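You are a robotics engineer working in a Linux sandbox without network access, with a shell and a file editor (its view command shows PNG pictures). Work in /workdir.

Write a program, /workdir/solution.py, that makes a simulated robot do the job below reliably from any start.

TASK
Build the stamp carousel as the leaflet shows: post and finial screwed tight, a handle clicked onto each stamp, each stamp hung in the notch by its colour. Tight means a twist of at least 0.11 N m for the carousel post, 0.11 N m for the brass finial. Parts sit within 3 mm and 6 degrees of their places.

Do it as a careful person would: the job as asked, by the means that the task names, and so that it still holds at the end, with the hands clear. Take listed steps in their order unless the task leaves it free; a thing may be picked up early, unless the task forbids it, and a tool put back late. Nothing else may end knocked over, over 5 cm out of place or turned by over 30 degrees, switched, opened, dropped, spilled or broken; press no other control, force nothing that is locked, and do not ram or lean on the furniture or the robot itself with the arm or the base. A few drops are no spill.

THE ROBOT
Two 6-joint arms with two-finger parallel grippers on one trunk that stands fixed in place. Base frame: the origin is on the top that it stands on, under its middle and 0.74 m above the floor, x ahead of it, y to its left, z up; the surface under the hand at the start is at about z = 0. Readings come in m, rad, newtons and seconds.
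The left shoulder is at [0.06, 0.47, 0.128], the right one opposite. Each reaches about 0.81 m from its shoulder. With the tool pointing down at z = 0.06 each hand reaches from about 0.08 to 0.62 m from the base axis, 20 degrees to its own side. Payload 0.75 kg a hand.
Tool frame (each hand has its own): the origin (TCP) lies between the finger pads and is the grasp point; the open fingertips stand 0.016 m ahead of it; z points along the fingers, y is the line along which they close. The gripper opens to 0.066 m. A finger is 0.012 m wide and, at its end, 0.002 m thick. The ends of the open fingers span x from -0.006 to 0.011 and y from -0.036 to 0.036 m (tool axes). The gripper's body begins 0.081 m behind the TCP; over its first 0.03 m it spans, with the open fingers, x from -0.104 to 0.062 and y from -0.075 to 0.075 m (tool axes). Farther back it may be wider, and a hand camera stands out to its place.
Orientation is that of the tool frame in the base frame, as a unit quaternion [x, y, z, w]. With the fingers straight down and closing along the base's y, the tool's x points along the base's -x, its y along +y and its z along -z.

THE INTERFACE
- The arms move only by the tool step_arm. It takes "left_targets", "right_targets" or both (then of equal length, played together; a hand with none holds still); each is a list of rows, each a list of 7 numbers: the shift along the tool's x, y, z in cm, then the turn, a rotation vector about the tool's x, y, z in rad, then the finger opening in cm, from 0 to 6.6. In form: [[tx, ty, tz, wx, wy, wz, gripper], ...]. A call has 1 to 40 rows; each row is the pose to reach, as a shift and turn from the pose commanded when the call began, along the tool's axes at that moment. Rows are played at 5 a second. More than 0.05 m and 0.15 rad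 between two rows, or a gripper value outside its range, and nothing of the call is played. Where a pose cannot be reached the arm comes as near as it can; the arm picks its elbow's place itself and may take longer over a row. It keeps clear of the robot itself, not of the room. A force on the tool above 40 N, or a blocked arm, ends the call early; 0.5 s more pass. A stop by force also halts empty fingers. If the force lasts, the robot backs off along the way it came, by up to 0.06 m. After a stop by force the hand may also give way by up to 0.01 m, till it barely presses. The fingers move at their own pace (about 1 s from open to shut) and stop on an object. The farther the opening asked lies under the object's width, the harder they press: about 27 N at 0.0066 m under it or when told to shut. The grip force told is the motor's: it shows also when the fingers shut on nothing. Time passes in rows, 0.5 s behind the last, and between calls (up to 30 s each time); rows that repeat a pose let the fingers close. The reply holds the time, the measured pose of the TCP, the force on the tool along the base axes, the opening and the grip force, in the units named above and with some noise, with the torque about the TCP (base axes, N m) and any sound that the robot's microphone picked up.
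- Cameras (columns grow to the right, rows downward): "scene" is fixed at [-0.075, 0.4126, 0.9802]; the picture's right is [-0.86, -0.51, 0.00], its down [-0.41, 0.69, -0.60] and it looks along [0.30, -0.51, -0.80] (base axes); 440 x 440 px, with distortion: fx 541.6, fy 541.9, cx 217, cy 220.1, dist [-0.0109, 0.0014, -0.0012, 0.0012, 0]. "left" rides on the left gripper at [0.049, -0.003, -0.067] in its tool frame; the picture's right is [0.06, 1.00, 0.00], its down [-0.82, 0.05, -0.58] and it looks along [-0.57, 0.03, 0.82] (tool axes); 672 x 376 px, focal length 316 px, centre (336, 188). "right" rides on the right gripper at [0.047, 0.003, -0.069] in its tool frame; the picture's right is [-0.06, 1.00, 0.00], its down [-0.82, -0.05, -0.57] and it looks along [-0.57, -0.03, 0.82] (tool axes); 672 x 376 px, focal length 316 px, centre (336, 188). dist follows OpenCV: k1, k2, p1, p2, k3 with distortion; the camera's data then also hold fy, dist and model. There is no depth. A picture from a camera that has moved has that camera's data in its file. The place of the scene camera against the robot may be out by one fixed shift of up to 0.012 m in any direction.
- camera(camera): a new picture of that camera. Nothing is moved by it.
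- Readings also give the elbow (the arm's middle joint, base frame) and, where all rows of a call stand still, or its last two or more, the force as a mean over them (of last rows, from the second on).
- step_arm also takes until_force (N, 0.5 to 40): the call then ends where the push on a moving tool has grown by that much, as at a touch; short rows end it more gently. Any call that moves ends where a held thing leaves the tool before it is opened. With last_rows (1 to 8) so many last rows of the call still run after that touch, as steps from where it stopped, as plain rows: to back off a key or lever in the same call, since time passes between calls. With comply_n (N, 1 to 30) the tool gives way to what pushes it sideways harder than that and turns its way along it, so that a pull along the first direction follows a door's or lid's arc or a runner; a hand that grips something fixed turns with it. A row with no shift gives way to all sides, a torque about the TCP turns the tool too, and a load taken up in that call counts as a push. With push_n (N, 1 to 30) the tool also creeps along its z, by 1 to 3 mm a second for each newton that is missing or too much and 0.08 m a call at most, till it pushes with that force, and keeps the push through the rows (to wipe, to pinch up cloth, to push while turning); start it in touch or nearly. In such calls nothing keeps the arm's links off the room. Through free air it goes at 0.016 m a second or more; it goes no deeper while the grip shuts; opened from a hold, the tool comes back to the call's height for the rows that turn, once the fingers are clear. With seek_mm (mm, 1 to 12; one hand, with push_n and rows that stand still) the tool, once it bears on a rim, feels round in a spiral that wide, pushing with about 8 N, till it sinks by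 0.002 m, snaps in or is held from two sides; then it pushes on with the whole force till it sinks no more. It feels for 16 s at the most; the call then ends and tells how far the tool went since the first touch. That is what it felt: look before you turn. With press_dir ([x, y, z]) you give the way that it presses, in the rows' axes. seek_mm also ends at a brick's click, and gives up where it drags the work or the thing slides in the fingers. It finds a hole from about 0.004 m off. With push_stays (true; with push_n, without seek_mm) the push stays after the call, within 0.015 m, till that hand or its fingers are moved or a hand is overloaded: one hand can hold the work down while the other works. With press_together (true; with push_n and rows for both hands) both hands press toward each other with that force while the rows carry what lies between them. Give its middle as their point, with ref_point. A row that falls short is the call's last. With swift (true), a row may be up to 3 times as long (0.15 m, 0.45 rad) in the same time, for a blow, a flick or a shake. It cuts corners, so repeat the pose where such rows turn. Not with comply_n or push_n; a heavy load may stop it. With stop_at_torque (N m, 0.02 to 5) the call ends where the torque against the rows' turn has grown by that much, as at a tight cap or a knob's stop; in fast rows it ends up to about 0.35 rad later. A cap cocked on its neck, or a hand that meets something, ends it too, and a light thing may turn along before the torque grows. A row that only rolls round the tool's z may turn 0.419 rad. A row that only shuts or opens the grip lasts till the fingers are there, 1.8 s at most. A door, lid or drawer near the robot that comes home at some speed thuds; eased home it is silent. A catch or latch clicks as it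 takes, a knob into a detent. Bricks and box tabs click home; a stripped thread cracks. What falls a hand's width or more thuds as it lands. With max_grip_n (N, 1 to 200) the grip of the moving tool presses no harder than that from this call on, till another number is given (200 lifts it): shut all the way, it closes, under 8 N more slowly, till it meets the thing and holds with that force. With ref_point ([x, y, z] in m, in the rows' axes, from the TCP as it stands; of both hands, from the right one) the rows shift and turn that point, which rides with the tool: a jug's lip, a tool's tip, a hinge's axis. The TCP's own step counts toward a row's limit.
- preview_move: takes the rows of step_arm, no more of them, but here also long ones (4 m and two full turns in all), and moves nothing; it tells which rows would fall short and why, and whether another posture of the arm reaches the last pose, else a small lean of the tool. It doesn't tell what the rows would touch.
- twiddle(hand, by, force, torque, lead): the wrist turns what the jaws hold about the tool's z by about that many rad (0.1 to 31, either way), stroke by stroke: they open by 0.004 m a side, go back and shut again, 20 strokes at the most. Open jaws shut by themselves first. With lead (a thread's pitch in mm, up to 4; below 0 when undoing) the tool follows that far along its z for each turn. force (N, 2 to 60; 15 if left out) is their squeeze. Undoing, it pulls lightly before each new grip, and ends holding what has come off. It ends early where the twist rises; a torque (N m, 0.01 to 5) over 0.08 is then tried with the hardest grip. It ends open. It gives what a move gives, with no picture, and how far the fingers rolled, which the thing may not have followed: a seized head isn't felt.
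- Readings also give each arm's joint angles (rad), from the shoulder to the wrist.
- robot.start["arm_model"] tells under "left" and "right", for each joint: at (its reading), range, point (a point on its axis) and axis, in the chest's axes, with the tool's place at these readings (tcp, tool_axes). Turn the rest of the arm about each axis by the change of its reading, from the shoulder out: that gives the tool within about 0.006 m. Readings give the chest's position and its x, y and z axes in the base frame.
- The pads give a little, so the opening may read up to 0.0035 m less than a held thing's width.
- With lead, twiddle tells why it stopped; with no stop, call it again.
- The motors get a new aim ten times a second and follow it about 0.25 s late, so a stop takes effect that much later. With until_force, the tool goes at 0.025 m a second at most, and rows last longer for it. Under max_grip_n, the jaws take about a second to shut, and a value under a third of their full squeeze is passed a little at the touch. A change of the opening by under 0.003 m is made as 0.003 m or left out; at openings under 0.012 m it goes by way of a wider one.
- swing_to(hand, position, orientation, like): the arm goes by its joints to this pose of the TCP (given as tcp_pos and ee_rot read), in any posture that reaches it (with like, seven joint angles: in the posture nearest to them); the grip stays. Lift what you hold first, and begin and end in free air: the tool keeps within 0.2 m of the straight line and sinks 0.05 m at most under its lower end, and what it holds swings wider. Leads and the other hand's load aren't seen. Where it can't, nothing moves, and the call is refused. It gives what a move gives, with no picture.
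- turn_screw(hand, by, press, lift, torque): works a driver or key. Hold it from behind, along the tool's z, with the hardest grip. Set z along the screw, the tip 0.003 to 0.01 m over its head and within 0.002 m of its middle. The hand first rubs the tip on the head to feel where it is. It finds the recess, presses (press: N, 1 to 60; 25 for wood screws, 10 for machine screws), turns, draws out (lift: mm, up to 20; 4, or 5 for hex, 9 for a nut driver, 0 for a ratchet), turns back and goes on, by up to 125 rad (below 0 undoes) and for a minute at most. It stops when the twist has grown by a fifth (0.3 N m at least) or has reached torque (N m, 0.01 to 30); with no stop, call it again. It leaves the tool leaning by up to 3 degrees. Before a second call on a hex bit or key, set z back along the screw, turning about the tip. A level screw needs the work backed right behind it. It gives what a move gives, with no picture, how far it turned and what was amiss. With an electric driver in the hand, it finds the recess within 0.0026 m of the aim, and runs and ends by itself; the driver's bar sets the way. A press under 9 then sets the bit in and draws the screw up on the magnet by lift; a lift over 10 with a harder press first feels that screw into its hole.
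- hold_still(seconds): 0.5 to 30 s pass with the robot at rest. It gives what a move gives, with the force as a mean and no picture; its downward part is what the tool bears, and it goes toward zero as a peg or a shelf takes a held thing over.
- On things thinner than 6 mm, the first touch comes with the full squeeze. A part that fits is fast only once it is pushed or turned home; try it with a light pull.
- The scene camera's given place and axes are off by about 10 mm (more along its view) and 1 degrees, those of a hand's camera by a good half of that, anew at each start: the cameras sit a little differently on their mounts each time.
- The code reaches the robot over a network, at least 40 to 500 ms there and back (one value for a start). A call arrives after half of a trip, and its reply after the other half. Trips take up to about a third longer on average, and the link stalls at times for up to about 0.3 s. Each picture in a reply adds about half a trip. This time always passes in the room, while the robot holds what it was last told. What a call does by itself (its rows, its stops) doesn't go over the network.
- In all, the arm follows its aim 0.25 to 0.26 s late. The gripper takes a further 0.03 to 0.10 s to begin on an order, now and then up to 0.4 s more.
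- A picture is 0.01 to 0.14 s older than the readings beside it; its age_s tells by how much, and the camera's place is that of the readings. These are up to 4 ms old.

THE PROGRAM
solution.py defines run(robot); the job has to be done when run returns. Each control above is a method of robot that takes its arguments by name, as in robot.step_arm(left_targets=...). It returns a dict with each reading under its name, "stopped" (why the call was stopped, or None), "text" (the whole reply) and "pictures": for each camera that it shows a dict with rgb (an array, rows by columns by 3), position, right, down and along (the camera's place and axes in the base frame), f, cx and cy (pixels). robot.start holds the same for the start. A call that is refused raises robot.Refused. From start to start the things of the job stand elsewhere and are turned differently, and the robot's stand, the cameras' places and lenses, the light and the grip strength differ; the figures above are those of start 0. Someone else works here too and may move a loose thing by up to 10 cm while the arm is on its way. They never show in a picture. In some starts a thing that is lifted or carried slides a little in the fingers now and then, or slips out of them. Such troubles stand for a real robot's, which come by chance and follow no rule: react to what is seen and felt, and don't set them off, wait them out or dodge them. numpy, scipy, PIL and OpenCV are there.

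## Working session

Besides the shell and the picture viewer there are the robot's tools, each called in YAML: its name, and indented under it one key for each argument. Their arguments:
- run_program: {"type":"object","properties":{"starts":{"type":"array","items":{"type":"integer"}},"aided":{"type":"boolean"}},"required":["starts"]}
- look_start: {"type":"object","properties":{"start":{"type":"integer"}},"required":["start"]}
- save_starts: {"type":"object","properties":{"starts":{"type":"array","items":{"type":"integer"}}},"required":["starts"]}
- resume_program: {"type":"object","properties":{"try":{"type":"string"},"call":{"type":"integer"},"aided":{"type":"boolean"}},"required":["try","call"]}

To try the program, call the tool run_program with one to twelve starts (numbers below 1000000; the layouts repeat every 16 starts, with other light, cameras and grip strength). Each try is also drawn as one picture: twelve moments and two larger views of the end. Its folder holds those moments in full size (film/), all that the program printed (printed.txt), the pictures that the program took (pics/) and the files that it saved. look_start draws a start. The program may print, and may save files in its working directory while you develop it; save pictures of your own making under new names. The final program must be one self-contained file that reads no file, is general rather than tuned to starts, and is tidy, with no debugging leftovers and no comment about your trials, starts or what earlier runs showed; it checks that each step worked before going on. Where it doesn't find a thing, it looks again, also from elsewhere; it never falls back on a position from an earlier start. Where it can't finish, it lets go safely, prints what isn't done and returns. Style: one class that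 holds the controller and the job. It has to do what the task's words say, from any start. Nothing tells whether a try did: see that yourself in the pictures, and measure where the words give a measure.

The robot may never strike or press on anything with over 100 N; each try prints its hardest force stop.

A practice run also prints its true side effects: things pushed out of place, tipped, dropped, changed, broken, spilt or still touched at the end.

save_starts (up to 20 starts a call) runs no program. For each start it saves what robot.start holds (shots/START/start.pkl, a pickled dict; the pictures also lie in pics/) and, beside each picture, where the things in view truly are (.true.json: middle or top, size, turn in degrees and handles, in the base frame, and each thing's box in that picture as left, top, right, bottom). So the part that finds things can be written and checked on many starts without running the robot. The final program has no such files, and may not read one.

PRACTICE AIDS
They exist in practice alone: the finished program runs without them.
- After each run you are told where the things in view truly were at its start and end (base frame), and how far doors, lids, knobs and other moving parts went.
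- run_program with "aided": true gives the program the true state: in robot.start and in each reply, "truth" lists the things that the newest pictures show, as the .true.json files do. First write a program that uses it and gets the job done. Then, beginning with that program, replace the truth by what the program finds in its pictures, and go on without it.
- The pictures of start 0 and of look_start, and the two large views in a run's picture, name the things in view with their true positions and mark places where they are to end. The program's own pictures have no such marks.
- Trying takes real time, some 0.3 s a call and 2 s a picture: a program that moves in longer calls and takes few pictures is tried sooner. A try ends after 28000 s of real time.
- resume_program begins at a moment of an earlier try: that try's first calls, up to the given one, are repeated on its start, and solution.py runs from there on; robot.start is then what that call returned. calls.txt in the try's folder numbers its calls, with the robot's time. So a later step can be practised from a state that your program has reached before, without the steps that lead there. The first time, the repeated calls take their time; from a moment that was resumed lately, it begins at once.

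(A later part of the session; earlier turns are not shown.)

```bash
cd /workdir && cat src/e_world.py src/f_class.py src/g_see.py
```

```text
# ---------------------------------------------------------------------------------------------------------------- the room

LEAFLET_LEAN = np.radians(30)
BOARD_HALF = mm([80, 57.5, 5])
BOARD_PEGS = mm([(x, y, 5) for x in (-55, 0, 55) for y in (-30, 30)])
CLUTTER_TOP = .03
CELL = .003
CELLS = np.stack(np.meshgrid(np.arange(*AREA[:, 0], CELL), np.arange(*AREA[:, 1], CELL), 0.), -1)[:, :, 0]


def cell_of(points):
    return (points[..., :2] - AREA[0]) / CELL


# Cylinders that stand for the trunk and the arms' bases.
ROBOT = np.array([(0, 0, 0, *UP, .08, .6)] + [(.06, y, 0, *UP, r, h) for y in (-.47, .47) for r, h in ((.112, .078), (.07, .19))])
# Cuts through a finger: z, least and most x, inner and outer y from the pad, and the room to be left round it.
FINGER_CUTS = mm([16, 0, 7, 0, 2, 0, 10, -3, 9, 0, 4.5, 0, 3, -6, 10.5, 1, 8, 0, -5, -9, 12, 1.5, 11, .5, -13, -12, 14, 2, 15, 1,
                  -21, -15, 15.5, 3, 18, 1.5, -33, -20, 19, 4, 23, 2, -45, -25, 23, 5, 27, 3, -58, -29, 26, 5, 29, 4], 6)
# Balls that fill the rest of the hand: rail, camera, bracket and wrist.
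HAND_BALLS = mm([(x, y, z, 14) for x, z in ((-13, -82), (13, -82), (-23, -98), (23, -98)) for y in range(-66, 67, 22)]
                + [(x, y, z, 14) for x, z in ((36, -70), (52, -68), (53, -88)) for y in (-9, 9)]
                + [(x, y, z, 18) for x in (-54, -80, -106) for y in (-14, 14) for z in (-106, -126)]
                + [(0, 0, z, 42) for z in range(-120, -221, -25)])


@lru_cache(None)
def hand_balls(opening_mm):
    fingers = [(x, side * (opening_mm / 2000 + y), z, room) for z, low, high, inner, outer, room in FINGER_CUTS
               for side in (1, -1) for x, y in ((low, inner), (high, inner), (low, outer), ((low + high) / 2, outer), (high, outer))]
    return np.r_[fingers, HAND_BALLS]


def hold_of(kind, lean=0., skew=0., shallow=0.):
    """How a part sits in the hand, as its origin and axis in the tool's frame. The hand leans from that axis about the line of
    the pads, and is skewed about its own z."""
    top, side, x, back = PARTS[kind].grasp
    axis = rot_z(skew) @ rot_y(-lean) @ -UP
    height, x = (top, x) if abs(lean) < .3 else (side, .003)
    return Record(kind=kind, o=[x, 0, .016 - back + shallow] - axis * height, a=axis, lean=lean, skew=skew,
                  price=1.2 * bool(shallow) + 4 * abs(skew))


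def in_room(hold, chain):
    return Record(kind=hold.kind, o=chain.p + chain.R @ hold.o, a=chain.R @ hold.a)


def block_of(handle, colour):
    return Record(kind=colour, o=handle.o - handle.a * BLOCK_TOP, a=handle.a)


def bring(hold, origin, axis, R):
    """The tool's pose, turned the least from R, that has what it holds at this place."""
    R = turning(R @ hold.a, axis) @ R
    return origin - R @ hold.o, R


def way_out(arm, p, R):
    """The shift that lifts the tool by one unit between the pads; close to the arm's base it slants away from that."""
    outward = (p - arm.shoulder) * FLAT
    way = UP + unit(outward) * .7 * (norm(outward) < .16)
    way -= (way @ R[:, 1]) * R[:, 1]
    return way / way[2]


def strain(arm, q, R):
    """How awkward and inexact these postures are, and how near to where the arm has been stopped before."""
    spare = np.minimum(q - arm.cal[:6] - arm.limits[:, 0], arm.limits[:, 1] - q + arm.cal[:6]).min(1)
    return (5 * np.maximum(.75 - q[:, 2], 0) + 3 * np.maximum(q[:, 2] - 2.4, 0) + .15 * q[:, 3] ** 2 + 6 * np.maximum(.7 - q[:, 4], 0)
            + 1.2 * (1 + R[:, 2, 2]) + 3 * R[:, 2, 1] ** 2 + 50 * np.maximum(.07 - spare, 0)
            + sum(4 * (abs(q - stop).max(1) < .25) for stop in arm.stops))

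class Trouble(Exception):
    """A step did not go as planned and has to be tried again."""


class Carousel:
    """The controller and the job."""

    def __init__(self, robot):
        self.robot = robot
        self.left, self.right = self.arms = [self.new_arm(hand, index) for index, hand in enumerate(('left', 'right'))]
        self.read(robot.start)
        for arm in self.arms:
            arm.aim = arm.q + slack(arm, arm.q)[0]
        self.parts = [Record(kind=kind, o=NOWHERE, a=UP, known=False, spot=None, seat=None, block=None, done=False)
                      for kind in ('foot', 'post', 'wheel', 'finial') + COLOURS + ('handle',) * 6]
        self.foot, self.post, self.wheel, self.finial = self.parts[:4]
        self.blocks, self.handles = self.parts[4:10], self.parts[10:]
        self.anchor, self.wheel_yaw = self.foot, 0.    # the part by which the carousel is followed; the heading of the red notch
        self.foot.seat, self.foot.done, self.site = np.zeros(3), True, None    # site: where the foot is to be moved to
        self.views, self.spots, self.doubts, self.leaflets, self.boards = [], [], [], [], []
        self.clutter, self.unknown = np.ones(CELLS.shape[:2], np.float32), np.zeros(CELLS.shape[:2], np.float32)
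        self.least_gap, self.whim, self.reviews, self.shaken, self.patience = .0015, 0 * UP, 0, False, 24

    @property
    def things(self):
        """The parts whose places are known."""
        return [thing for thing in self.parts if thing.known]

    def new_arm(self, hand, index):
        start = self.robot.start
        model, picture = start['arm_model'][hand], start['pictures'][hand]
        (p, R), (eye, axes) = tool_pose(start, hand), camera_pose(picture)
        limits = np.array(model['range'])[JOINTS] * [[1], [1], [1], [.7], [1], [1]] + [.04, -.04]
        limits[0], limits[2, 1] = (-INWARD, 2) if hand == 'left' else (-2, INWARD), FOLDED
        return Record(name=hand, index=index, shoulder=np.add(model['point'][1], start['chest position']), limits=limits,
                      signs=np.array([-1, 1, 1, -1, 1, -1] if hand == 'left' else [1] * 6),
                      camera=(R.T @ (eye - p), R.T @ axes), cal=np.zeros(15), cal_prior=(np.zeros(15), np.diag(CAL_SPREAD ** -2)),
                      side=np.zeros(6), opening=OPEN, held=None, parked=False, stops=[])

    def read(self, reply):
        self.reply = reply
        for arm in self.arms:
            arm.q = np.array(reply[arm.name + '_joint angles'])[JOINTS] * arm.signs
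            chain = forward(arm, arm.q)
            jacobian = cross(chain.axes, chain.p - chain.points).T
            miss = tool_pose(reply, arm.name)[0] - chain.p
            arm.q = arm.q + np.clip(jacobian.T @ np.linalg.solve(jacobian @ jacobian.T + .01 * np.eye(3), miss), -5e-4, 5e-4)
            arm.width = reply[arm.name + '_grip_width']

    # ---- seeing

    def snap(self, arm):
        picture = self.robot.camera(camera=arm.name)['pictures'][arm.name]
        view = Record(arm=arm, q=arm.q, load=weight(forward(arm, arm.q)), width=arm.width, image=np.ascontiguousarray(picture['rgb']),
                      f=picture['f'], centre=np.array([picture['cx'], picture['cy']]) - .5, sightings={})
        place_camera(view)
        mask_fingers(view)
        return view

    def fit_fingers(self, arm, views):
        """Tells how the camera sits on its mount from where the open fingers show in its pictures."""
        backdrop = np.sort([view.image for view in views], axis=0)[-2]
        gradient = [cv2.Sobel(np.sqrt(cv2.GaussianBlur(backdrop[..., 1].astype(np.float32), (0, 0), 3)), -1, *d) for d in ((1, 0), (0, 1))]
        view = Record(image=backdrop, f=views[0].f, centre=views[0].centre)
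        view.eye, view.R = mount(arm)
        points, normals = [], []
        for side in (1, -1):
            for first, last, count in FINGER_EDGES:
                points.append((np.linspace(first, last, count) + [0, views[0].width / 2, 0]) * [1, side, 1])
                along = unit(np.diff(project(view, points[-1][[0, -1]]), axis=0)[0])
                normals += [side * np.array([-along[1], along[0]])] * count
        points, normals = np.concatenate(points), np.array(normals)
        shifts = np.stack(np.meshgrid(*[np.arange(-.02, .0201, .0016)] * 3), -1).reshape(-1, 3)
        pixels = project(view, points - shifts[:, None])
        merit = sum(sample(g, pixels, cv2.BORDER_CONSTANT) * n for g, n in zip(gradient, normals.T)).mean(1)
        arm.cal[6:9] = shifts[merit.argmax()]
        prior = np.diag(CAL_SPREAD[6:12] ** -2)
        for reach in (8, 5, 3, 2, 2):
            view.eye, view.R = mount(arm)
            pixels = project(view, points)
            offsets, contrast, _ = edges(view, pixels, normals, 'black', reach)
            trust = ramp(contrast, (.5, 1.5, 99, 99)) * (abs(pixels - view.centre) < view.centre - 4).all(1)
            matrix, pull = normal_equations(-edge_slopes(view, points, normals, view.eye), offsets, trust, .5 * reach)
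            arm.cal[6:12] += np.linalg.solve(matrix + prior, pull - prior @ arm.cal[6:12])
        mean, information = arm.cal_prior
        mean[6:12] = arm.cal[6:12]
        information[6:12, 6:12] = np.linalg.inv(np.linalg.inv(matrix + prior) + np.diag([.0003] * 3 + [.002] * 3) ** 2)
        for view in views:
            place_camera(view)
            mask_fingers(view)

    def others(self, *things):
        return solids_of([thing for thing in self.things if not among(thing, things)])

    def put(self, thing, origin, axis=UP):
        """Notes that a thing has come to rest at a new place."""
        thing.o, thing.a, thing.known = np.array(origin), np.array(axis), True
        spread, model = np.array([.03, .03, .004, .15, .15, .15]), PARTS[thing.kind]
        core = core_of(thing)
        supports = (0, BOARD_TOP, BLOCK_TOP) if upright(thing) and thing.kind == 'handle' else (0, BOARD_TOP)
        support = min(supports if thing.seat is None else thing.seat[2:], key=lambda z: abs(core[2] - z - model.core[int(upright(thing))]))
        height = support + model.core[int(upright(thing))]
        if upright(thing) and abs(core[2] - height) < .005:
            thing.o, thing.a = core * FLAT + UP * support, UP
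            spread[2:] = .0002 + support / 50, .002, .002, .002
        elif thing.kind == 'handle' and abs(core[2] - height) < .0035:
            thing.o, spread[2] = thing.o + UP * (height - core[2]), .0005
        thing.spot = Record(index=len(self.spots), core=core_of(thing), a=thing.a, first=(core_of(thing), thing.a), spread=spread)
        self.spots.append(thing.spot)
        self.follow()
        return thing

    def seat(self, thing, offset):
        """Notes that a part sits on the carousel, this far from the foot's middle."""
        thing.seat = offset
        if thing is self.wheel:
            self.anchor = self.put(thing, self.foot.o * FLAT + offset)
        self.follow()

    def forget(self, thing):
        """Notes that a thing has to be looked for. Till then the arms keep clear of where it was."""
        thing.known, thing.spot = False, None
        if thing is not self.anchor:
            thing.seat = None
        self.follow()

    def follow(self):
        """Keeps the fitted parts with what they are fitted to."""
        for thing in self.parts:
            if thing.seat is not None and thing is not self.anchor:
                thing.o, thing.a = self.anchor.o * FLAT + rot_z(self.wheel_yaw) @ thing.seat, UP
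                thing.known, thing.spot = self.anchor.known, None
            if thing.block:
                thing.block.o, thing.block.a = thing.o - thing.a * BLOCK_TOP, thing.a
                thing.block.known, thing.block.spot = thing.known, None

    def missing(self):
        """The parts that have to be looked for."""
        fitted = [handle.block for handle in self.handles]
        return [thing for thing in self.parts if not thing.known and (thing.seat is None or thing is self.anchor) and not among(thing, fitted)]

    def note(self, view, thing, found):
        """Keeps a fit, in the camera's axes, as a measurement for the calibration."""
        covariance = np.linalg.inv(found.information + np.diag([400.] * 3 + [4.] * 3))
        offset, ray = covariance @ found.pull, core_of(found) - view.eye
        covariance[:3, :3] += np.eye(3) * (.0016 * norm(ray)) ** 2 + np.outer(ray, ray) * (.7 / found.size) ** 2
        covariance[3:, 3:] += np.eye(3) * .03 ** 2
        to_camera = np.kron(np.eye(2), view.R.T)
        whiten = np.linalg.cholesky(np.linalg.inv(to_camera @ covariance @ to_camera.T)).T
        view.sightings[thing.spot.index] = (ray @ view.R, found.a @ view.R, to_camera @ offset, whiten)

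    def adjust(self, scales=(3,)):
        """Fits the calibration of both arms and the places of all things to every measurement so far."""
        size = 30 + 6 * len(self.spots)
        for scale in scales:
            matrix, pull = np.zeros((size, size)), np.zeros(size)
            for arm in self.arms:
                block = slice(15 * arm.index, 15 * arm.index + 15)
                matrix[block, block], pull[block] = arm.cal_prior[1], arm.cal_prior[1] @ (arm.cal_prior[0] - arm.cal)
            for spot in self.spots:
                block = slice(30 + 6 * spot.index, 36 + 6 * spot.index)
                matrix[block, block] = np.diag(spot.spread ** -2)
                pull[block] = np.r_[spot.first[0] - spot.core, cross(spot.a, spot.first[1])] / spot.spread ** 2
            for view in self.views:
                chain, to_camera = view.chain, np.kron(np.eye(2), view.R.T)
                for index, (core, axis, offset, whiten) in view.sightings.items():
                    spot = self.spots[index]
                    error = whiten @ (np.r_[(spot.core - view.eye) @ view.R - core, cross(axis, spot.a @ view.R)] - offset)
                    joints = np.c_[cross(chain.axes, spot.core - chain.points), chain.axes]
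                    loaded = joints * view.load[:, None]
                    motion = np.r_[joints, np.c_[chain.R.T, np.zeros((3, 3))], np.c_[cross(chain.R.T, spot.core - view.eye), chain.R.T],
                                   [loaded[1], loaded[2], loaded[3] + loaded[4]]]
                    slopes = whiten @ to_camera @ np.c_[-motion.T, np.eye(6)]
                    where = np.r_[15 * view.arm.index + np.arange(15), 30 + 6 * index + np.arange(6)]
                    trust = 1 / (1 + error @ error / scale ** 2)
                    matrix[np.ix_(where, where)] += trust * slopes.T @ slopes
                    pull[where] -= trust * slopes.T @ error
            step = np.linalg.solve(matrix, pull)
            for arm in self.arms:
                arm.cal = arm.cal + step[15 * arm.index:15 * arm.index + 15]
            for spot, change in zip(self.spots, step[30:].reshape(-1, 6)):
                spot.core, spot.a = spot.core + change[:3], rotation(change[3:]) @ spot.a
            for view in self.views:
                place_camera(view)
        for thing in self.things:
            if thing.spot:
                thing.a = thing.spot.a
                thing.o = thing.spot.core - thing.a * PARTS[thing.kind].core[1]
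        self.follow()

    def refit(self, view, thing, leeway=.003, reaches=(5, 3, 2)):
        """The thing as this one picture shows it, or None. How the wheel is turned is noted on the way."""
        spread = [leeway, leeway, leeway / 3] + [.01 + leeway * 2 if upright(thing) else .05] * 3
        solids = np.r_[self.others(thing, thing.block), solids_of(in_room(hold, view.chain) for hold in self.load(view.arm))]
        if thing.kind != 'wheel':
            clicked = thing.block and thing.block.done
            return fit([view], [thing, block_of(thing, thing.block.kind)] if clicked else [thing], spread, solids, reaches)
        found = fit_wheel(view, thing, spread[:5] + [.3], solids)
        if plain(found) and found.yaw is not None:
            self.wheel_yaw = found.yaw
            self.follow()
        return found

    def measure_all(self, views, leeway, reaches):
        for view in views:
            view.sightings = {}
            for thing in self.things:
                found = thing.spot and self.refit(view, thing, leeway, reaches)
                if plain(found):
                    self.note(view, thing, found)
        self.adjust((12, 6, 3, 3))

    def search(self, kind, views, rests, leeway=.002, tries=10):
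        """Parts of this kind that the pictures show and that are not known yet, the surest first."""
        tried, found, solids = [], [], self.others()
        for guess in guesses(views, kind, rests, 5 * tries):
            core = core_of(guess)
            if any(norm(core - c) < .6 * PARTS[kind].core[0] and guess.a @ a > .85 for c, a in tried):
                continue
            if any(overlap(guess, thing) for thing in self.things + [f for f in found if f.score > .75]) \
                    or any(box_distance(core[None], leaflet)[0] < 0 for leaflet in self.leaflets):
                continue
            near = sorted((view for view in views if in_view(view, project(view, core))), key=lambda view: norm(view.eye - core))[:6]
            tried.append((core, guess.a))
            reach = round(max(7, PARTS[kind].core[0] * 350))
            spread = [.01, .01, leeway] + [leeway * 5 if upright(guess) else .2] * 3
            result = fit(near, [guess], spread, solids, (reach, reach // 2 + 2, 4, 2, 2))
            if result and result.score > .5 and result.shown > .55 and abs(result.moved[2]) < .003 + 2 * leeway \
                    and abs(result.a[2] - guess.a[2]) < .3:
                result.merit = result.score - .15 / result.shown - .1 * (not upright(result))
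                if kind not in ('red', 'pink') or (deepest_shade(near, result) > .8) == (kind == 'red'):
                    found.append(result)
            if len(tried) >= tries:
                break
        kept = []
        for result in sorted(found, key=lambda f: -f.merit):
            if not any(overlap(result, other) or overlap(other, result) for other in kept + self.things):
                kept.append(result)
        return kept

    def calibrate(self, views):
        """The first calibration: parts that exist only once, found in each picture on its own, tie the pictures together."""
        for arm in self.arms:
            self.fit_fingers(arm, [view for view in views if view.arm is arm])
        for thing in [self.foot, self.wheel, self.post] + self.blocks[:5]:
            seen = [(view, found) for view in views
                    for found in self.search(thing.kind, [view], PARTS[thing.kind].rests[:1], .006, 3) if found.score > .6]
            groups = [[(view, other) for view, other in seen if norm(other.o - found.o) < .05] for _, found in seen]
            group = max(groups, key=lambda group: sum(found.score - .55 for _, found in group), default=[])
            if len(group) > 1:
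                self.put(thing, np.mean([found.o for _, found in group], axis=0) * FLAT)
                for view, found in group:
                    self.note(view, thing, found)
        self.views += views
        self.adjust((50, 20, 10, 5, 3))
        self.measure_all(views, .005, (8, 5, 3, 2))

    def find(self, kind, views):
        """Adds the parts of a kind that are missing, as far as the pictures show them."""
        rests = PARTS[kind].rests if kind != self.anchor.kind else [(self.anchor.seat[2] + PARTS[kind].core[1], 0)]
        for rests, least in ((rests, .5),) if kind == 'handle' else ((rests[:1], .7), (rests, .55)):
            wanted = [thing for thing in self.missing() if thing.kind == kind]
            results = self.search(kind, views, rests, tries=6 + 10 * len(wanted)) if wanted else []
            for thing, found in zip(wanted, sorted((found for found in results if found.score > least), key=self.doubted)):
                self.put(thing, found.o, found.a)

    def doubted(self, thing):
        """Whether this is taken for a handle at a place where a close look has shown none."""
        return thing.kind == 'handle' and any(norm(core_of(thing) - place) < .01 for place in self.doubts)

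    def take_stock(self, views):
        for kind in ('foot', 'wheel', 'post') + COLOURS + ('finial', 'handle'):
            self.find(kind, views)
        for handle in self.handles:
            for block in self.blocks:
                if handle.spot and block.spot and norm(core_of(block_of(handle, block.kind)) - core_of(block)) < .01:
                    handle.block = block
        self.follow()
```

```bash
cd /workdir && cat src/h_room.py src/i_plan.py src/k_look.py
```

```text
    # ---- the room

    def learn_mat(self, arm, views):
        cells = [project(view, CELLS[::4, ::4].reshape(-1, 3)) for view in views]
        tints = tint(np.concatenate([sample(view.image, p)[in_view(view, p)] for view, p in zip(views, cells)]))
        green = tints[(tints * np.exp(-2.1j)).real > .04]
        arm.mat = np.median(green.real) + 1j * np.median(green.imag)

    def map_leaflets(self, views):
        """The leaflets lean back in one plane: the one in which their print agrees between the pictures."""
        prints = []
        for view in views:
            grey, free = np.log(view.image[..., 1].astype(np.float32) + 20), (view.free > 0).astype(np.float32)
            fine, coarse = (cv2.GaussianBlur(grey * free, (0, 0), s) / (cv2.GaussianBlur(free, (0, 0), s) + 1e-3) for s in (2, 8))
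            prints.append(np.clip(fine - coarse, -.15, .15) * free)

        def axes(yaw):
            return rot_z(yaw) @ rot_y(LEAFLET_LEAN)

        def pixels(view, plane, along, upward):
            frame = axes(plane[1])
            return project(view, [plane[0], 0, 0] + along[:, None] * frame[:, 1] + upward[:, None, None] * frame[:, 2])

        def agreement(plane):
            grid = np.arange(-.42, .4, .007), np.arange(.01, .25, .007)
            layers = np.array([sample(image, pixels(view, plane, *grid), cv2.BORDER_CONSTANT) for view, image in zip(views, prints)])
            return (layers.sum(0) ** 2 - (layers ** 2).sum(0)).mean()

        plane = max(((d, yaw) for d in np.arange(.42, .66, .007) for yaw in np.arange(-.15, .16, .05)), key=agreement)
        for step in (1, .5, .25):
            plane = max(((plane[0] + d * step * .004, plane[1] + yaw * step * .02) for d in (-1, 0, 1) for yaw in (-1, 0, 1)), key=agreement)
        along, paper, seen = np.arange(-.6, .7, .003), 0, 0
        for view in views:
            where = pixels(view, plane, along, np.arange(.012, .09, .003))
            shown = in_view(view, where)
            paper, seen = paper + (shown & ~bare(view.arm, sample(view.image, where))).sum(0), seen + shown.sum(0)
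        printed = cv2.morphologyEx((paper >= .7 * seen).astype(np.uint8), cv2.MORPH_OPEN, np.ones((5, 1)))
        printed = cv2.morphologyEx(printed, cv2.MORPH_CLOSE, np.ones((21, 1))).ravel()
        self.leaflets = []
        for first, last in np.nonzero(np.diff(np.r_[0, printed, 0]))[0].reshape(-1, 2):
            if last - first > 20:
                low, high = along[first] - .003, along[last - 1] + .003
                centre = [plane[0], 0, 0] + axes(plane[1]) @ [.1, (low + high) / 2, .13]
                self.leaflets.append(Record(centre=centre, axes=axes(plane[1]), half=np.array([.1, (high - low) / 2, .18])))

    def plan_view(self, views, height, judge):
        """Each picture's verdict on each cell of the table at this height; not a number where it does not show the cell."""
        cells, solids, layers = CELLS.reshape(-1, 3) + UP * height, self.others(), []
        for view in views:
            pixels, layer = project(view, cells), np.full(len(cells), np.nan, np.float32)
            shown = np.nonzero(in_view(view, pixels) & (norm(cells - view.eye) < .5))[0]
            for chunk in np.array_split(shown, 8):
                chunk = chunk[~hidden(cells[chunk], view.eye, solids, .003)]
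                layer[chunk] = judge(view.arm, sample(view.image, pixels[chunk]))
            layers.append(layer.reshape(CELLS.shape[:2]))
        return np.array(layers)

    def map_board(self, views):
        layers = self.plan_view(views, BOARD_TOP, lambda _, rgb: likeness('beech', rgb) - .5)
        wood = (np.nansum(layers, 0) / (np.isfinite(layers).sum(0) + .5)).astype(np.float32)
        wood[CELLS[..., 0] > np.min([box.centre[0] for box in self.leaflets] + [1.]) - .14] = 0
        inner = np.array([(x, y, 0) for x in np.linspace(-1, 1, 21) for y in np.linspace(-1, 1, 15)]) * (BOARD_HALF - .002)
        edge = inner[(abs(inner[:, :2]) > BOARD_HALF[:2] - .003).any(1)]
        outer = edge * (BOARD_HALF + .005) / (BOARD_HALF - .002 + 1e-9)

        def cover(pose):
            inside, rim, outside = (sample(wood, cell_of(points @ rot_z(pose[2]).T + [*pose[:2], 0])).mean() for points in (inner, edge, outer))
            return inside + rim - outside

        middle = CELLS[np.unravel_index(cv2.blur(wood, (33, 33)).argmax(), wood.shape)]
        pose = max((np.array([middle[0] + x, middle[1] + y, yaw]) for x in (-.02, 0, .02) for y in (-.02, 0, .02)
                    for yaw in np.arange(18) * np.pi / 18), key=cover)
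        for step in (.008, .008, .004, .004, .002, .002, .001, .001):
            pose = max((pose + (np.array(move) - 1) * [step, step, step * 10] for move in np.ndindex(3, 3, 3)), key=cover)
        self.boards = [Record(centre=np.array([*pose[:2], BOARD_TOP / 2]), axes=rot_z(pose[2]), half=BOARD_HALF)] if cover(pose) > .3 else []

    def map_clutter(self, views):
        """Whatever else lies on the mat, as each cell's distance from it and from all that has not been seen."""
        def empty(arm, rgb):
            _, chroma, value = shades(rgb)
            return bare(arm, rgb) | (chroma < .25) & (value > 190)

        layers = self.plan_view(views, 0, empty)
        cells, looks = CELLS.reshape(-1, 3), np.isfinite(layers).sum(0)
        known = np.min([solid_distance(cells, solids_of([thing])) for thing in self.things] + [np.ones(len(cells))]
                       + [box_distance(cells, box) - .006 for box in self.boards + self.leaflets], axis=0).reshape(looks.shape) < .012
        taken = np.where(looks > 0, np.nansum(layers > .5, 0) < .2 * looks + .1, self.clutter == 0) & ~known
        taken = cv2.morphologyEx(taken.astype(np.uint8), cv2.MORPH_OPEN, np.ones((4, 4)))
        unseen = cv2.morphologyEx(((looks == 0) & (self.unknown == 0) & ~known).astype(np.uint8), cv2.MORPH_OPEN, np.ones((7, 7)))
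        self.clutter, self.unknown = (cv2.distanceTransform(1 - mask, cv2.DIST_L2, 5) * CELL for mask in (taken, taken | unseen))

    def map_room(self, views):
        self.calibrate(views)
        for arm in self.arms:
            self.learn_mat(arm, [view for view in views if view.arm is arm])
        self.map_leaflets(views)
        for _ in range(2):
            self.take_stock(views)
            self.measure_all(views, .003, (6, 3, 2))
        self.map_board(views)
        self.map_clutter(views)

    # ---- planning

    def scene(self, *ignored):
        pegs = [(*(board.centre + board.axes @ peg), *UP, .0035, .008) for board in self.boards for peg in BOARD_PEGS]
        return np.r_[solids_of(thing for thing in self.parts if not among(thing, ignored)), ROBOT, np.reshape(pegs, (-1, 8))]

    def load(self, arm):
        """The parts in a hand, in the tool's frame."""
        hold = arm.held
        return [] if not hold else [hold, block_of(hold, hold.thing.block.kind)] if hold.thing.block else [hold]

    def gaps(self, scene, chain, balls):
        """The room between the arm and the parts, the table, the clutter, the leaflets and the board."""
        forearm = np.linspace(chain.points[2], chain.points[3], 8)
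        points, radii = np.r_[chain.p + balls[:, :3] @ chain.R.T, forearm], np.r_[balls[:, 3], [.04] * 8]
        low = (points[:, 2] - radii).min()
        tops = np.maximum(scene[:, 2], scene[:, 2] + scene[:, 5] * scene[:, 7]) + scene[:, 6] * np.hypot(scene[:, 3], scene[:, 4])
        found = [solid_distance(points, scene[tops > low - .03]), 1.5 * points[:, 2],
                 np.hypot(sample(self.clutter, cell_of(points)), np.maximum(points[:, 2] - CLUTTER_TOP, 0))]
        return np.array([(distance - radii).min() for distance in found + [box_distance(points, box) for box in self.leaflets + self.boards]])

    def crowding(self, scene, chain, opening):
        gaps = self.gaps(scene, chain, hand_balls(round(opening * 1000)))
        return np.inf if gaps.min() < self.least_gap else 3 * (np.maximum(1 - gaps / .008, 0) ** 2).sum()

    def best_grip(self, arm, hold, place, scene, bound=np.inf, via=UP * .035, toward=0 * UP, roll=None):
        """The best pose in which the hand has this hold on a part at this place, or None. The arm must also reach the pose shifted
        by via; the camera is to look toward the given direction, and the last joint is to stand near roll."""
        _, first = bring(hold, place.o, place.a, np.eye(3))
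        R = Rotation.from_rotvec(np.outer(np.arange(36) * np.pi / 18, place.a)).as_matrix() @ first
        p = place.o - R @ hold.o
        q, shifted = inverse(arm, p, R), inverse(arm, p + via, R)
        costs = (hold.price + (strain(arm, q, R) + strain(arm, shifted, R)) / 2 + .06 * abs(q[:, 5] - (roll or arm.q[5]))
                 + norm(toward) + R[..., 0] @ (toward + self.whim))
        usable = (R[:, 2, 2] < -.35) & (abs(R[:, 2, 1]) < .6) & (np.minimum(q, shifted)[:, 4] > .35) & (abs(q[:, 5]) < 2.8)
        costs, best = np.where(usable & np.isfinite(costs), costs, np.inf), None
        for i in np.argsort(costs):
            for play, price in ((.013, 0), (.006, .7)):
                if costs[i] + price < bound:
                    opening = PARTS[hold.kind].width[1] + play + .01 * abs(hold.skew)
                    cost = costs[i] + price + self.crowding(scene, forward(arm, q[i]), opening)
                    if cost < bound:
                        best, bound = Record(arm=arm, hold=hold, place=place, p=p[i], R=R[i], opening=opening, cost=cost), cost
        return best

    def top_grip(self, thing, bound=np.inf):
        return self.best_grip(self.right, hold_of(thing.kind), thing, self.scene(thing, thing.block), bound)

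    def suits(self, site, radius=.1):
        """Whether the right arm can work on a carousel that stands here: over its axis, and this far out all round it."""
        places = [(site + UP * height, (0,)) for height in (.026, .095)]
        places += [(site + level(angle) * radius + UP * NOTCH[2], (0, .26, -.26)) for angle in np.arange(12) * np.pi / 6]
        return all(any(self.best_grip(self.right, hold_of('handle', lean), Record(o=origin, a=UP), ROBOT, 3) for lean in leans)
                   for origin, leans in places)

    def room_at(self, cells, scene):
        return np.min([solid_distance(cells + UP * .005, scene), sample(self.unknown, cell_of(cells))]
                      + [box_distance(cells, box) for box in self.boards + self.leaflets], axis=0)

    def free_places(self, kind, height, standing, scene):
        """Ways for a part to stand or lie on the mat with room round it, each with a price for how well they suit the right arm."""
        cells, site = CELLS[::5, ::5].reshape(-1, 3), self.foot.o * FLAT if self.site is None else self.site
        if kind == 'foot':
            return [Record(kind=kind, o=site, a=UP, price=0)]
        room = self.room_at(cells, scene) - max(PARTS[kind].core[0] - .018, 0)
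        from_foot, reach = norm(cells - site) - .06 * (kind == 'wheel'), norm(cells[:, :2] - self.right.shoulder[:2])
        prices = (3 * np.maximum(1 - room / .06, 0) ** 2 + 25 * np.maximum(reach - .46, 0) + 25 * np.maximum(.24 - reach, 0)
                  + 30 * np.maximum(.17 - from_foot, 0) + 20 * np.maximum(.2 - norm(cells), 0) + 2 * norm(cells - [.28, -.12, 0]))
        usable = (room > (.028 if standing else .04)) & (from_foot > .125) & (reach < .66) & (cells[:, 0] > .1)
        chosen, places, model = np.zeros((0, 3)), [], PARTS[kind]
        for i in np.argsort(prices):
            if usable[i] and len(chosen) < 50 and (norm(chosen - cells[i]) > .035).all():
                chosen = np.r_[chosen, cells[i:i + 1]]
                if standing:
                    poses, leans = [(cells[i] + UP * height, UP)], [0]
                else:
                    tilt, leans = np.radians(96) if height else [tilt for _, tilt in model.rests if tilt][0], np.radians([52, -52])
                    axes = [level(yaw) * np.sin(tilt) + UP * np.cos(tilt) for yaw in np.arange(8) * np.pi / 4]
                    poses = [(cells[i] + UP * max(model.core[0], .0125) - axis * (model.core[1] - [.015, .015, 0]), axis) for axis in axes]
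                for origin, axis in poses:
                    place = Record(kind=kind, o=origin, a=axis)
                    grips = [self.best_grip(self.right, hold_of(kind, lean), place, scene, 3) for lean in leans]
                    place.price = prices[i] + min([grip.cost for grip in grips if grip] + [7])
                    places.append(place)
        return sorted(places, key=lambda place: place.price)

    def best_place(self, arm, hold, places, scene, bound=14.):
        best = None
        for place in places:
            grip = place.price < bound and self.best_grip(arm, hold, place, scene, bound - place.price)
            if grip:
                grip.cost += place.price
                best, bound = grip, grip.cost
        return best

    def best_move(self, things):
        """The cheapest way to take one of these like things and set it down where the right arm can go on with it: the grip,
        and the places that are free for it. None if there is no way."""
        kind, height, options = things[0].kind, BLOCK_TOP if things[0].block else 0, []
        for thing in things:
            scene = self.scene(thing, thing.block)
            holds = ([(lean, 0, 0) for lean in (0, 15, -15, 28, -28, 40, -40)] if upright(thing) else
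                     [(lean * sign, skew, shallow) for lean in (45, 52, 59, 66, 78, 90, 105, 120) for sign in (1, -1)
                      for skew in (0, .35, -.35) for shallow in (0, .003)])
            for arm in self.arms:
                for lean, skew, shallow in holds:
                    grip = self.best_grip(arm, hold_of(kind, np.radians(lean), skew, shallow), thing, scene, 16)
                    if grip:
                        cost = grip.cost + .5 * (arm is self.left)
                        options += [(cost, grip, True)] * (abs(lean) < 70) + [(cost + 4, grip, False)] * (not upright(thing))
        scene = self.scene(*things, things[0].block) if len(things) == 1 else self.scene()
        places, prices, best, bound = {}, {}, None, np.inf
        for cost, grip, standing in sorted(options, key=lambda option: option[0]):
            if cost + .6 >= bound:
                break
            if standing not in places:
                places[standing] = self.free_places(kind, height, standing, scene)
            key = grip.arm.name, grip.hold.lean, standing
            if key not in prices:
                place = self.best_place(grip.arm, hold_of(kind, grip.hold.lean), places[standing], scene, min(14, bound - cost))
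                prices[key] = place.cost if place else np.inf
            if cost + prices[key] < bound:
                best, bound = (grip, standing), cost + prices[key]
        return best

    # ---- looking again

    def keep(self, view):
        """Adds a picture to the calibration and brings the places of the things in it up to date."""
        seen = []
        for thing in self.things:
            found = thing.spot and self.refit(view, thing, .005, (10, 6, 3, 2))
            if plain(found):
                self.note(view, thing, found)
                seen.append(thing)
        self.views.append(Record(arm=view.arm, q=view.q, load=view.load, sightings=view.sightings, chain=view.chain, eye=view.eye, R=view.R))
        self.adjust((6, 3))
        place_camera(view)
        for thing in seen:
            found = self.refit(view, thing, .005, (10, 6, 3, 2))
            if plain(found, .6) and (norm(found.moved[:2]) > .0015 + .006 * norm(found.o - view.eye) or norm(cross(found.a, thing.a)) > .1):
                del view.sightings[thing.spot.index]
                self.note(view, self.put(thing, found.o, found.a), found)
        return view

    def spot(self, view, thing):
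        """The thing as this picture shows it, also if it has shifted a little."""
        for leeway, reaches, least in ((.003, (8, 5, 3, 2), .5), (.01, (24, 14, 8, 4, 2, 2), .7)):
            found = self.refit(view, thing, leeway, reaches)
            if found and found.score > least:
                return found
        self.doubts.append(core_of(thing))
        raise Trouble(f'the {thing.kind} is not where it was')

    def need(self, *things):
        if not all(thing.known for thing in things):
            raise Trouble(f"the {' and the '.join(thing.kind for thing in things if not thing.known)} cannot be found")

    def tour(self, twist=0.):
        """Pictures of the whole table, by one arm after the other."""
        views = []
        for arm in self.arms:
            self.use(arm)
            arm.opening = OPEN
            for goal in (station(arm, pose, twist) for pose in SURVEY[arm.name]):
                if goal is not None:
                    self.travel(arm, goal)
                    views.append(self.snap(arm))
        return views

    def shows(self, views, thing):
        """Whether one of these pictures shows a thing where it should be."""
        fits = (self.refit(view, thing, .005, (8, 5, 3, 2)) for view in sorted(views, key=lambda view: norm(view.eye - thing.o)))
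        return any(plain(found, .6) and norm(found.moved[:3]) < .008 for found in fits)

    def check_seat(self, views, thing, seat):
        """Notes whether a part sits on the carousel, as it also may after slipping from the hand."""
        self.forget(thing)
        if self.shows(views, Record(kind=thing.kind, o=self.anchor.o * FLAT + rot_z(self.wheel_yaw) @ seat, a=UP, block=thing.block)):
            self.seat(thing, seat)
        else:
            thing.done = False

    def review(self):
        """Looks over the table again, each time from other angles: drops what is not where it was and finds what is missing."""
        views = [self.keep(view) for view in self.tour((0, .6, -.6)[self.reviews % 3])]
        self.reviews += 1
        for view in views:
            place_camera(view)
        for thing in self.things:
            if thing.spot and (self.doubted(thing) or not self.shows(views, thing)):
                self.forget(thing)
        self.find(self.anchor.kind, views)
        if self.anchor.known and self.shows(views, self.anchor):
            fitted = [(thing, UP * FITS[thing.kind][1:].mean()) for thing, base in zip(self.parts[1:4], self.parts)
                      if base.done and not thing.done and thing is not self.anchor]
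            for thing, seat in fitted + [(handle, notch_of(handle.block.kind)) for handle in self.handles if handle.block]:
                if not thing.spot:
                    self.check_seat(views, thing, seat)
        for handle in self.handles:
            if not handle.known and handle.seat is None:
                handle.block = None
        self.take_stock(views)
        for thing in self.missing():
            if thing is not self.anchor:
                thing.o = NOWHERE
        self.map_clutter(views)

    def measure_hold(self, view):
        """Finds how the part sits in the hand, also if it has slid or swung, and tells where that puts it in the room."""
        hold, chain = view.arm.held, view.chain
        frame, expected, block = np.kron(np.eye(2), chain.R), in_room(hold.first, chain), hold.thing.block

        def fitted(place, spread, reaches):
            if hold.kind == 'wheel':
                return fit_wheel(view, place, frame * np.square([.003, .001, .003, .03, .1, .3]) @ frame.T, solids_of([]))
            pieces = [place, block_of(place, block.kind)] if block else [place]
            return fit([view], pieces, frame * np.square(spread) @ frame.T, solids_of([]), reaches)

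        def merit(result):
            return (result.sharp - .4).sum() * (1 - .15 * norm(result.a - expected.a))

        tries = (fitted(expected, [.002, .001, .001, .015, .04, .01], reaches) for reaches in ((4, 2, 2), (12, 7, 4, 2, 2)))
        found = max(filter(None, tries), key=merit, default=None)
        if not found or found.sharp.mean() < .7 or abs(found.moved @ frame)[2] > .0015:
            starts = [shifted(expected, chain.p, np.r_[UP * slide, chain.R[:, 1] * swing])
                      for slide in (0, -.005, -.01, .007, .014) for swing in (0, .3, -.3, .6, -.6, 1, -1, 1.4, -1.4)]
            tries = (fitted(start, [.004, .001, .005, .03, .2, .1], (20, 12, 7, 4, 2, 2)) for start in starts)
            slid = max((result for result in tries if result and result.sharp.mean() > .65), key=merit, default=None)
            if slid and (not found or merit(slid) > 1.1 * merit(found)):
                found, hold.first = slid, Record(kind=hold.kind, o=(slid.o - chain.p) @ chain.R, a=slid.a @ chain.R)
        hold.seen = bool(found and found.sharp.mean() > .4)
        if hold.seen:
            hold.o, hold.a = (found.o - chain.p) @ chain.R, found.a @ chain.R
        return in_room(hold, chain)

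    def check_hold(self, view):
        """The same, for work that cannot go on by a guess."""
        held = self.measure_hold(view)
        if not view.arm.held.seen:
            raise Trouble(f'the {held.kind} cannot be made out in the hand')
        return held
```

```bash
cd /workdir && cat src/l_hand.py
```

```text
    # ---- handling

    def pick(self, grip, height=.025):
        """Looks at a part from close by, takes it as planned and lifts it a little."""
        arm, hold, thing, model = grip.arm, grip.hold, grip.place, PARTS[grip.hold.kind]
        self.use(arm)
        arm.opening, p, R = grip.opening, grip.p, grip.R
        lift = way_out(arm, p, R) * max(.03, top_of(thing) - (p + R[:, 2] * .016)[2] + .014)
        back = next((back for back in (.02, .01) if solve(arm, p + lift - R[:, 2] * back, R) is not None), 0)
        self.go(arm, p + lift - R[:, 2] * back, R)
        for _ in range(3):
            found = self.spot(self.keep(self.snap(arm)), thing)
            if norm(core_of(found) - (grip.p + grip.R @ (hold.o + hold.a * model.core[1]))) > .012 or found.a @ grip.R @ hold.a < .95:
                raise Trouble(f'the {thing.kind} has been moved')
            origin, axis = (core_of(found) * FLAT + UP * thing.o[2], UP) if thing.a[2] > .999 else (found.o, found.a)
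            (p, R), before = bring(hold, origin, axis, grip.R), p
            self.settle(arm, p + lift, R, .0015, 2)
            if norm(p - before) < .004:
                break
        if self.settle(arm, p, R, .0015, 3, .012) @ unit(lift) > .004:
            raise Trouble(f'the fingers do not get down round the {thing.kind}')
        self.grip(arm, 0)
        if not model.width[0] < arm.width < model.width[1] + .01 * abs(hold.skew):
            raise Trouble(f'the fingers have missed the {thing.kind}')
        now = true_chain(arm, arm.q)
        point, axis = (origin + axis * model.grasp[0] - now.p) @ now.R * [1, 0, 1], axis @ now.R
        axis = unit(axis * [1, 0, 1]) if hold.skew else axis
        arm.held = Record(kind=thing.kind, thing=thing, o=point - axis * model.grasp[0], a=axis, skew=0, price=0, retreat=None)
        arm.held.first = Record(**vars(arm.held))
        loose, thing.o = thing.seat is None, NOWHERE
        self.forget(thing)
        self.rise(arm, height, .012)
        if thing.block and loose:
            self.check_stamp(arm, found)

    def check_stamp(self, arm, before):
        """Makes sure that the block has come up with its handle."""
        view, handle = self.snap(arm), arm.held.thing
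        held, block = in_room(arm.held, view.chain), handle.block
        lifted, left = (fit([view], [block_of(place, block.kind)], [.002] * 3 + [.03] * 3, solids_of([held]), (8, 5, 3, 2))
                        for place in (held, before))
        if left and left.score > max(.5, lifted.score if lifted else 0):
            handle.block, block.done = None, False
            self.put(block, left.o, left.a)
            raise Trouble(f'the handle has come off the {block.kind} block')
        self.measure_hold(view)

    def held_height(self, arm):
        return in_room(arm.held, true_chain(arm, arm.q)).o[2]

    def lower(self, arm, floor, step=.004):
        """Lowers the tool in short steps till it has sunk to this height or sinks no more; tells by how much it fell short."""
        now = start = true_chain(arm, arm.q)
        while now.p[2] > floor + .001:
            before = now.p[2]
            self.line(arm, start.p * FLAT + UP * max(before - step, floor - .001), start.R, touching=True)
            now = true_chain(arm, arm.q)
            if before - now.p[2] < .0009:
                break
        return now.p[2] - floor

    def lower_held(self, arm, height):
        """The same for the bottom of the part in the hand."""
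        return self.lower(arm, true_chain(arm, arm.q).p[2] + height - self.held_height(arm))

    def release(self, arm, opening, place=None):
        """Stops pressing, lets go and lifts the fingers off the part; tells where that was."""
        now = true_chain(arm, arm.q)
        place, arm.held = place or in_room(arm.held, now), None
        self.press(arm, 0)
        self.grip(arm, opening)
        self.rise(arm, max(.035, top_of(place) - (now.p + now.R[:, 2] * .016)[2] + .018), .015)
        return place

    def set_down(self, arm, standing):
        """Sets what the hand holds on a free place, standing or lying as asked; failing that in any other way."""
        ways = [True] if arm.held.kind in ('foot', 'wheel') else [standing, not standing]
        if not any(self.place_held(arm, way) for way in ways):
            self.let_go(arm)

    def place_held(self, arm, standing):
        hold, thing, scene = arm.held, arm.held.thing, self.scene()
        places = self.free_places(hold.kind, BLOCK_TOP if thing.block else 0, standing, scene)
        for _ in range(3):
            grip = self.best_place(arm, hold, places, scene)
            if not grip:
                break
            self.go(arm, grip.p + UP * .02, grip.R)
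            self.measure_hold(self.snap(arm))
            p, R = bring(hold, grip.place.o, grip.place.a, grip.R)
            q = solve(arm, p, R)
            if q is not None and norm(rotvec(R @ grip.R.T)) < .4 and self.gaps(scene, true_chain(arm, q), hand_balls(40)).min() > 0:
                self.settle(arm, p + UP * .003, R, .0015, 2, .012)
                if self.lower(arm, p[2] - .002) < .008:
                    place = self.release(arm, grip.opening)
                    self.put(thing, place.o * FLAT + UP * grip.place.o[2], grip.place.a)
                    self.keep(self.snap(arm))
                    return True
                self.rise(arm, .03)
                places = [place for place in places if norm(place.o - grip.place.o) > .05]
        return False

    def let_go(self, arm):
        """Lowers what the hand holds to the mat just as it hangs."""
        cells = CELLS[::5, ::5].reshape(-1, 3)
        room = np.minimum(self.room_at(cells, self.scene()), PARTS[arm.held.kind].core[0] + .06)
        poses = (solve(arm, cell + UP * .11, facing(heading(cell - arm.shoulder)))
                 for cell in cells[np.argsort(norm(cells - [.28, -.08, 0]) - 10 * room)])
        self.travel(arm, next(q for q in poses if q is not None))
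        self.lower(arm, .02)
        raise Trouble(f'the {self.release(arm, .05).kind} could not be set down as planned')

    def relocate(self, things):
        """Moves one of these like things to where the right arm can go on with it."""
        for self.least_gap in (.0015, -.001, -.004):
            move = self.best_move(things)
            if move:
                break
        self.least_gap = .0015
        if not move:
            raise Trouble(f'no {things[0].kind} can be taken where it is')
        self.pick(move[0])
        self.set_down(move[0].arm, move[1])

    def fetch(self, things):
        """Takes one of these like things from above with the right hand, after standing it within reach if need be."""
        for _ in range(4):
            grips = [self.top_grip(thing, 3) for thing in things if upright(thing)]
            if any(grips):
                return self.pick(min(filter(None, grips), key=lambda grip: grip.cost))
            self.relocate(things)
        raise Trouble(f'no {things[0].kind} could be stood up within reach')

    # ---- fitting

    def grip_over(self, hold, base):
        """The pose in which the right hand has a part over the pin that it goes onto."""
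        rim, rest, _ = FITS[hold.kind]
        over = Record(o=base.o * FLAT + UP * (rim + .016), a=UP)
        grip = self.best_grip(self.right, hold, over, self.scene(), via=UP * (rest - rim - .016), roll=-2 * (hold.kind in PITCH))
        if not grip:
            raise Trouble(f'the {hold.kind} cannot be brought over the {base.kind}')
        return grip.p, grip.R

    def align(self, locate, ledge):
        """Brings the part in the right hand just above this height, over the point that locate finds in a picture."""
        arm = self.right
        for clearance in (.008, .004, .003, .003, .003):
            view = self.snap(arm)
            held, target = self.check_hold(view), locate(view) * FLAT
            if norm(held.o * FLAT - target) < .0006 and held.o[2] < ledge + .006:
                break
            self.line(arm, *bring(arm.held, target + UP * (ledge + clearance), UP, view.chain.R))

    def insert(self, base):
        """Puts the part in the right hand onto the pin that stands on this base."""
        arm, hold = self.right, self.right.held
        (rim, rest, _), over = FITS[hold.kind], self.grip_over(hold, base)
        self.go(arm, *over)
        hold.retreat = over
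        for offset in SPIRAL * .0012:
            self.align(lambda view: core_of(self.spot(view, base)) + offset, rim)
            self.lower_held(arm, rest - .001)
            if self.measure_hold(self.snap(arm)).o[2] < rest + .003:
                return
            self.rise(arm, rim + .006 - self.held_height(arm), .01)
        raise Trouble(f'the {hold.kind} does not go onto the {base.kind}')

    def thread_wheel(self, tip, R):
        """Lowers the wheel onto the post, which it hides, and feels round where it is caught on the tip or the shoulder."""
        arm, (top, rest, _) = self.right, FITS['wheel']
        over, ledge, offsets = bring(arm.held, tip * FLAT + UP * (top + .016), UP, R), top, list(SPIRAL * .0035)
        self.go(arm, *over)
        arm.held.retreat = over
        while offsets:
            aim = tip + offsets.pop(0)
            self.align(lambda view: aim, ledge)
            self.lower_held(arm, rest - .011)
            if rest + .005 < self.held_height(arm) < top - .005:
                self.wiggle(arm, .002)
                self.lower_held(arm, rest - .011)
            held = self.measure_hold(self.snap(arm))
            if held.o[2] < rest - .007:
                break
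            if held.o[2] < rest + .003:
                return
            if held.o[2] < ledge - .006:
                ledge, tip, offsets = held.o[2], held.o, list(SPIRAL[1:] * .0018)
            self.rise(arm, ledge + .005 - self.held_height(arm), .01)
        raise Trouble('the wheel does not go onto the post')

    def regrip(self, thing, roll):
        """Takes a new grip on a part that sits on the carousel's axis, and presses it down so that the foot stays still."""
        arm, model = self.right, PARTS[thing.kind]
        self.press(arm, 0)
        self.grip(arm, model.width[1] + .01)
        self.roll(arm, roll - arm.q[5])
        view = self.keep(self.snap(arm))
        origin = self.spot(view, self.anchor).o * FLAT + UP * (FITS[thing.kind][2] + .001)
        p, R = bring(hold_of(thing.kind), origin, UP, view.chain.R)
        for _ in range(2):
            self.settle(arm, p, R, .0015)
            self.grip(arm, 0)
            if model.width[0] < arm.width < model.width[1]:
                return self.bear_down(arm)
            self.grip(arm, model.width[1] + .01)
            p = p + UP * .002
        raise Trouble(f'the fingers have missed the {thing.kind}')

    def bear_down(self, arm):
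        now = true_chain(arm, arm.q)
        self.line(arm, now.p - UP * .003, now.R, touching=True)

    def tighten(self, thing):
        """Turns a part on in small steps with a fresh grip; tells whether the twist rose well above what counts as tight."""
        self.regrip(thing, .5)
        firm = 0
        for step in range(14):
            self.roll(self.right, .1, step=.035)
            torque = self.reply['right_torque'][2]
            firm += torque > .16
            if firm > 4 or firm > 1 and torque > .24:
                return True
            if step > 6 and torque < .11:
                break
        return False

    def screw(self, thing):
        """Turns a part stroke by stroke till it is tight."""
        arm, (_, rest, home), lead = self.right, FITS[thing.kind], PITCH[thing.kind] / (2 * np.pi)
        turned = 0.
        for _ in range(24):
            if arm.q[5] > 2 or arm.opening:
                self.regrip(thing, -2.75)
            before = arm.q[5]
            stop = self.roll(arm, 2.75 - before, (2.75 - before) * lead, stop_at_torque=.13)
            turned += arm.q[5] - before
            if (stop or self.reply['right_torque'][2] > .11) and self.tighten(thing):
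                return
            if turned * lead > 2.5 * (rest - home):
                break
        raise Trouble(f'the {thing.kind} does not get tight')

    def click(self, handle):
        """Presses a handle that stands on its block home with the shut fingers."""
        arm, tips = self.right, Record(kind='handle', o=mm([3.5, 0, 16 + 56]), a=-UP, skew=0, price=0)
        grip = self.best_grip(arm, tips, handle, self.scene(handle, handle.block))
        if not grip:
            return self.relocate([handle])
        self.use(arm)
        arm.opening = grip.opening
        self.go(arm, grip.p + UP * .018, grip.R)
        found = self.spot(self.keep(self.snap(arm)), handle)
        p, R = bring(tips, (found.o + found.a * .05) * FLAT + UP * BLOCK_TOP, UP, grip.R)
        self.grip(arm, 0)
        self.settle(arm, p + UP * .004, R)
        self.lower(arm, p[2] - .001)
        for force in (10, 15, 20, 25, 29):
            self.press(arm, force - 4, force, force)
            if 'snap' in str(self.reply.get('heard')):
                break
        self.press(arm, force / 2, 0)
        self.rise(arm, .02)
        handle.block.done = True

    def notch(self, handle, radius, wheel):
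        """Where a stamp's handle hovers, this far out, on its way into the notch of its colour."""
        outward = unit(rot_z(self.wheel_yaw) @ notch_of(handle.block.kind) * FLAT)
        return Record(kind='handle', o=wheel.o * FLAT + outward * radius + UP * (NOTCH[2] + HOVER), a=UP, outward=outward)

    def notch_grip(self, handle, hold):
        entry = self.notch(handle, .1, self.wheel)
        return self.best_grip(self.right, hold, entry, self.scene(handle, handle.block), via=entry.outward * -.04, toward=entry.outward * -.8)

    def slide_in(self, handle):
        """Guides the neck of the stamp in the right hand to the end of its notch."""
        arm, hold = self.right, self.right.held
        for _ in range(10):
            view = self.snap(arm)
            held, wheel = self.check_hold(view), self.spot(view, self.wheel)
            entry = self.notch(handle, .1, wheel)
            neck = held.o + held.a * .025 - wheel.o
            radius, aside = neck @ entry.outward, abs(cross(entry.outward, neck)[2])
            if aside > .025:
                raise Trouble('the wheel has been turned')
            hold.retreat = view.chain.p + entry.outward * max(.105 - radius, 0), view.chain.R
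            if radius < .084 and held.a[2] < .96:
                raise Trouble('the stamp has caught on the wheel')
            if radius < NOTCH[0] + .0012 and aside < .002:
                return
            ready = radius < .078 or radius < .088 and aside < .0012 and abs(held.o[2] - entry.o[2]) < .002
            goal = max(radius - .016, NOTCH[0] - .001) if ready else max(radius - .012, .085)
            self.line(arm, *bring(hold, self.notch(handle, goal, wheel).o, UP, view.chain.R), .007, goal < .07)
        raise Trouble('the stamp does not go into its notch')
```

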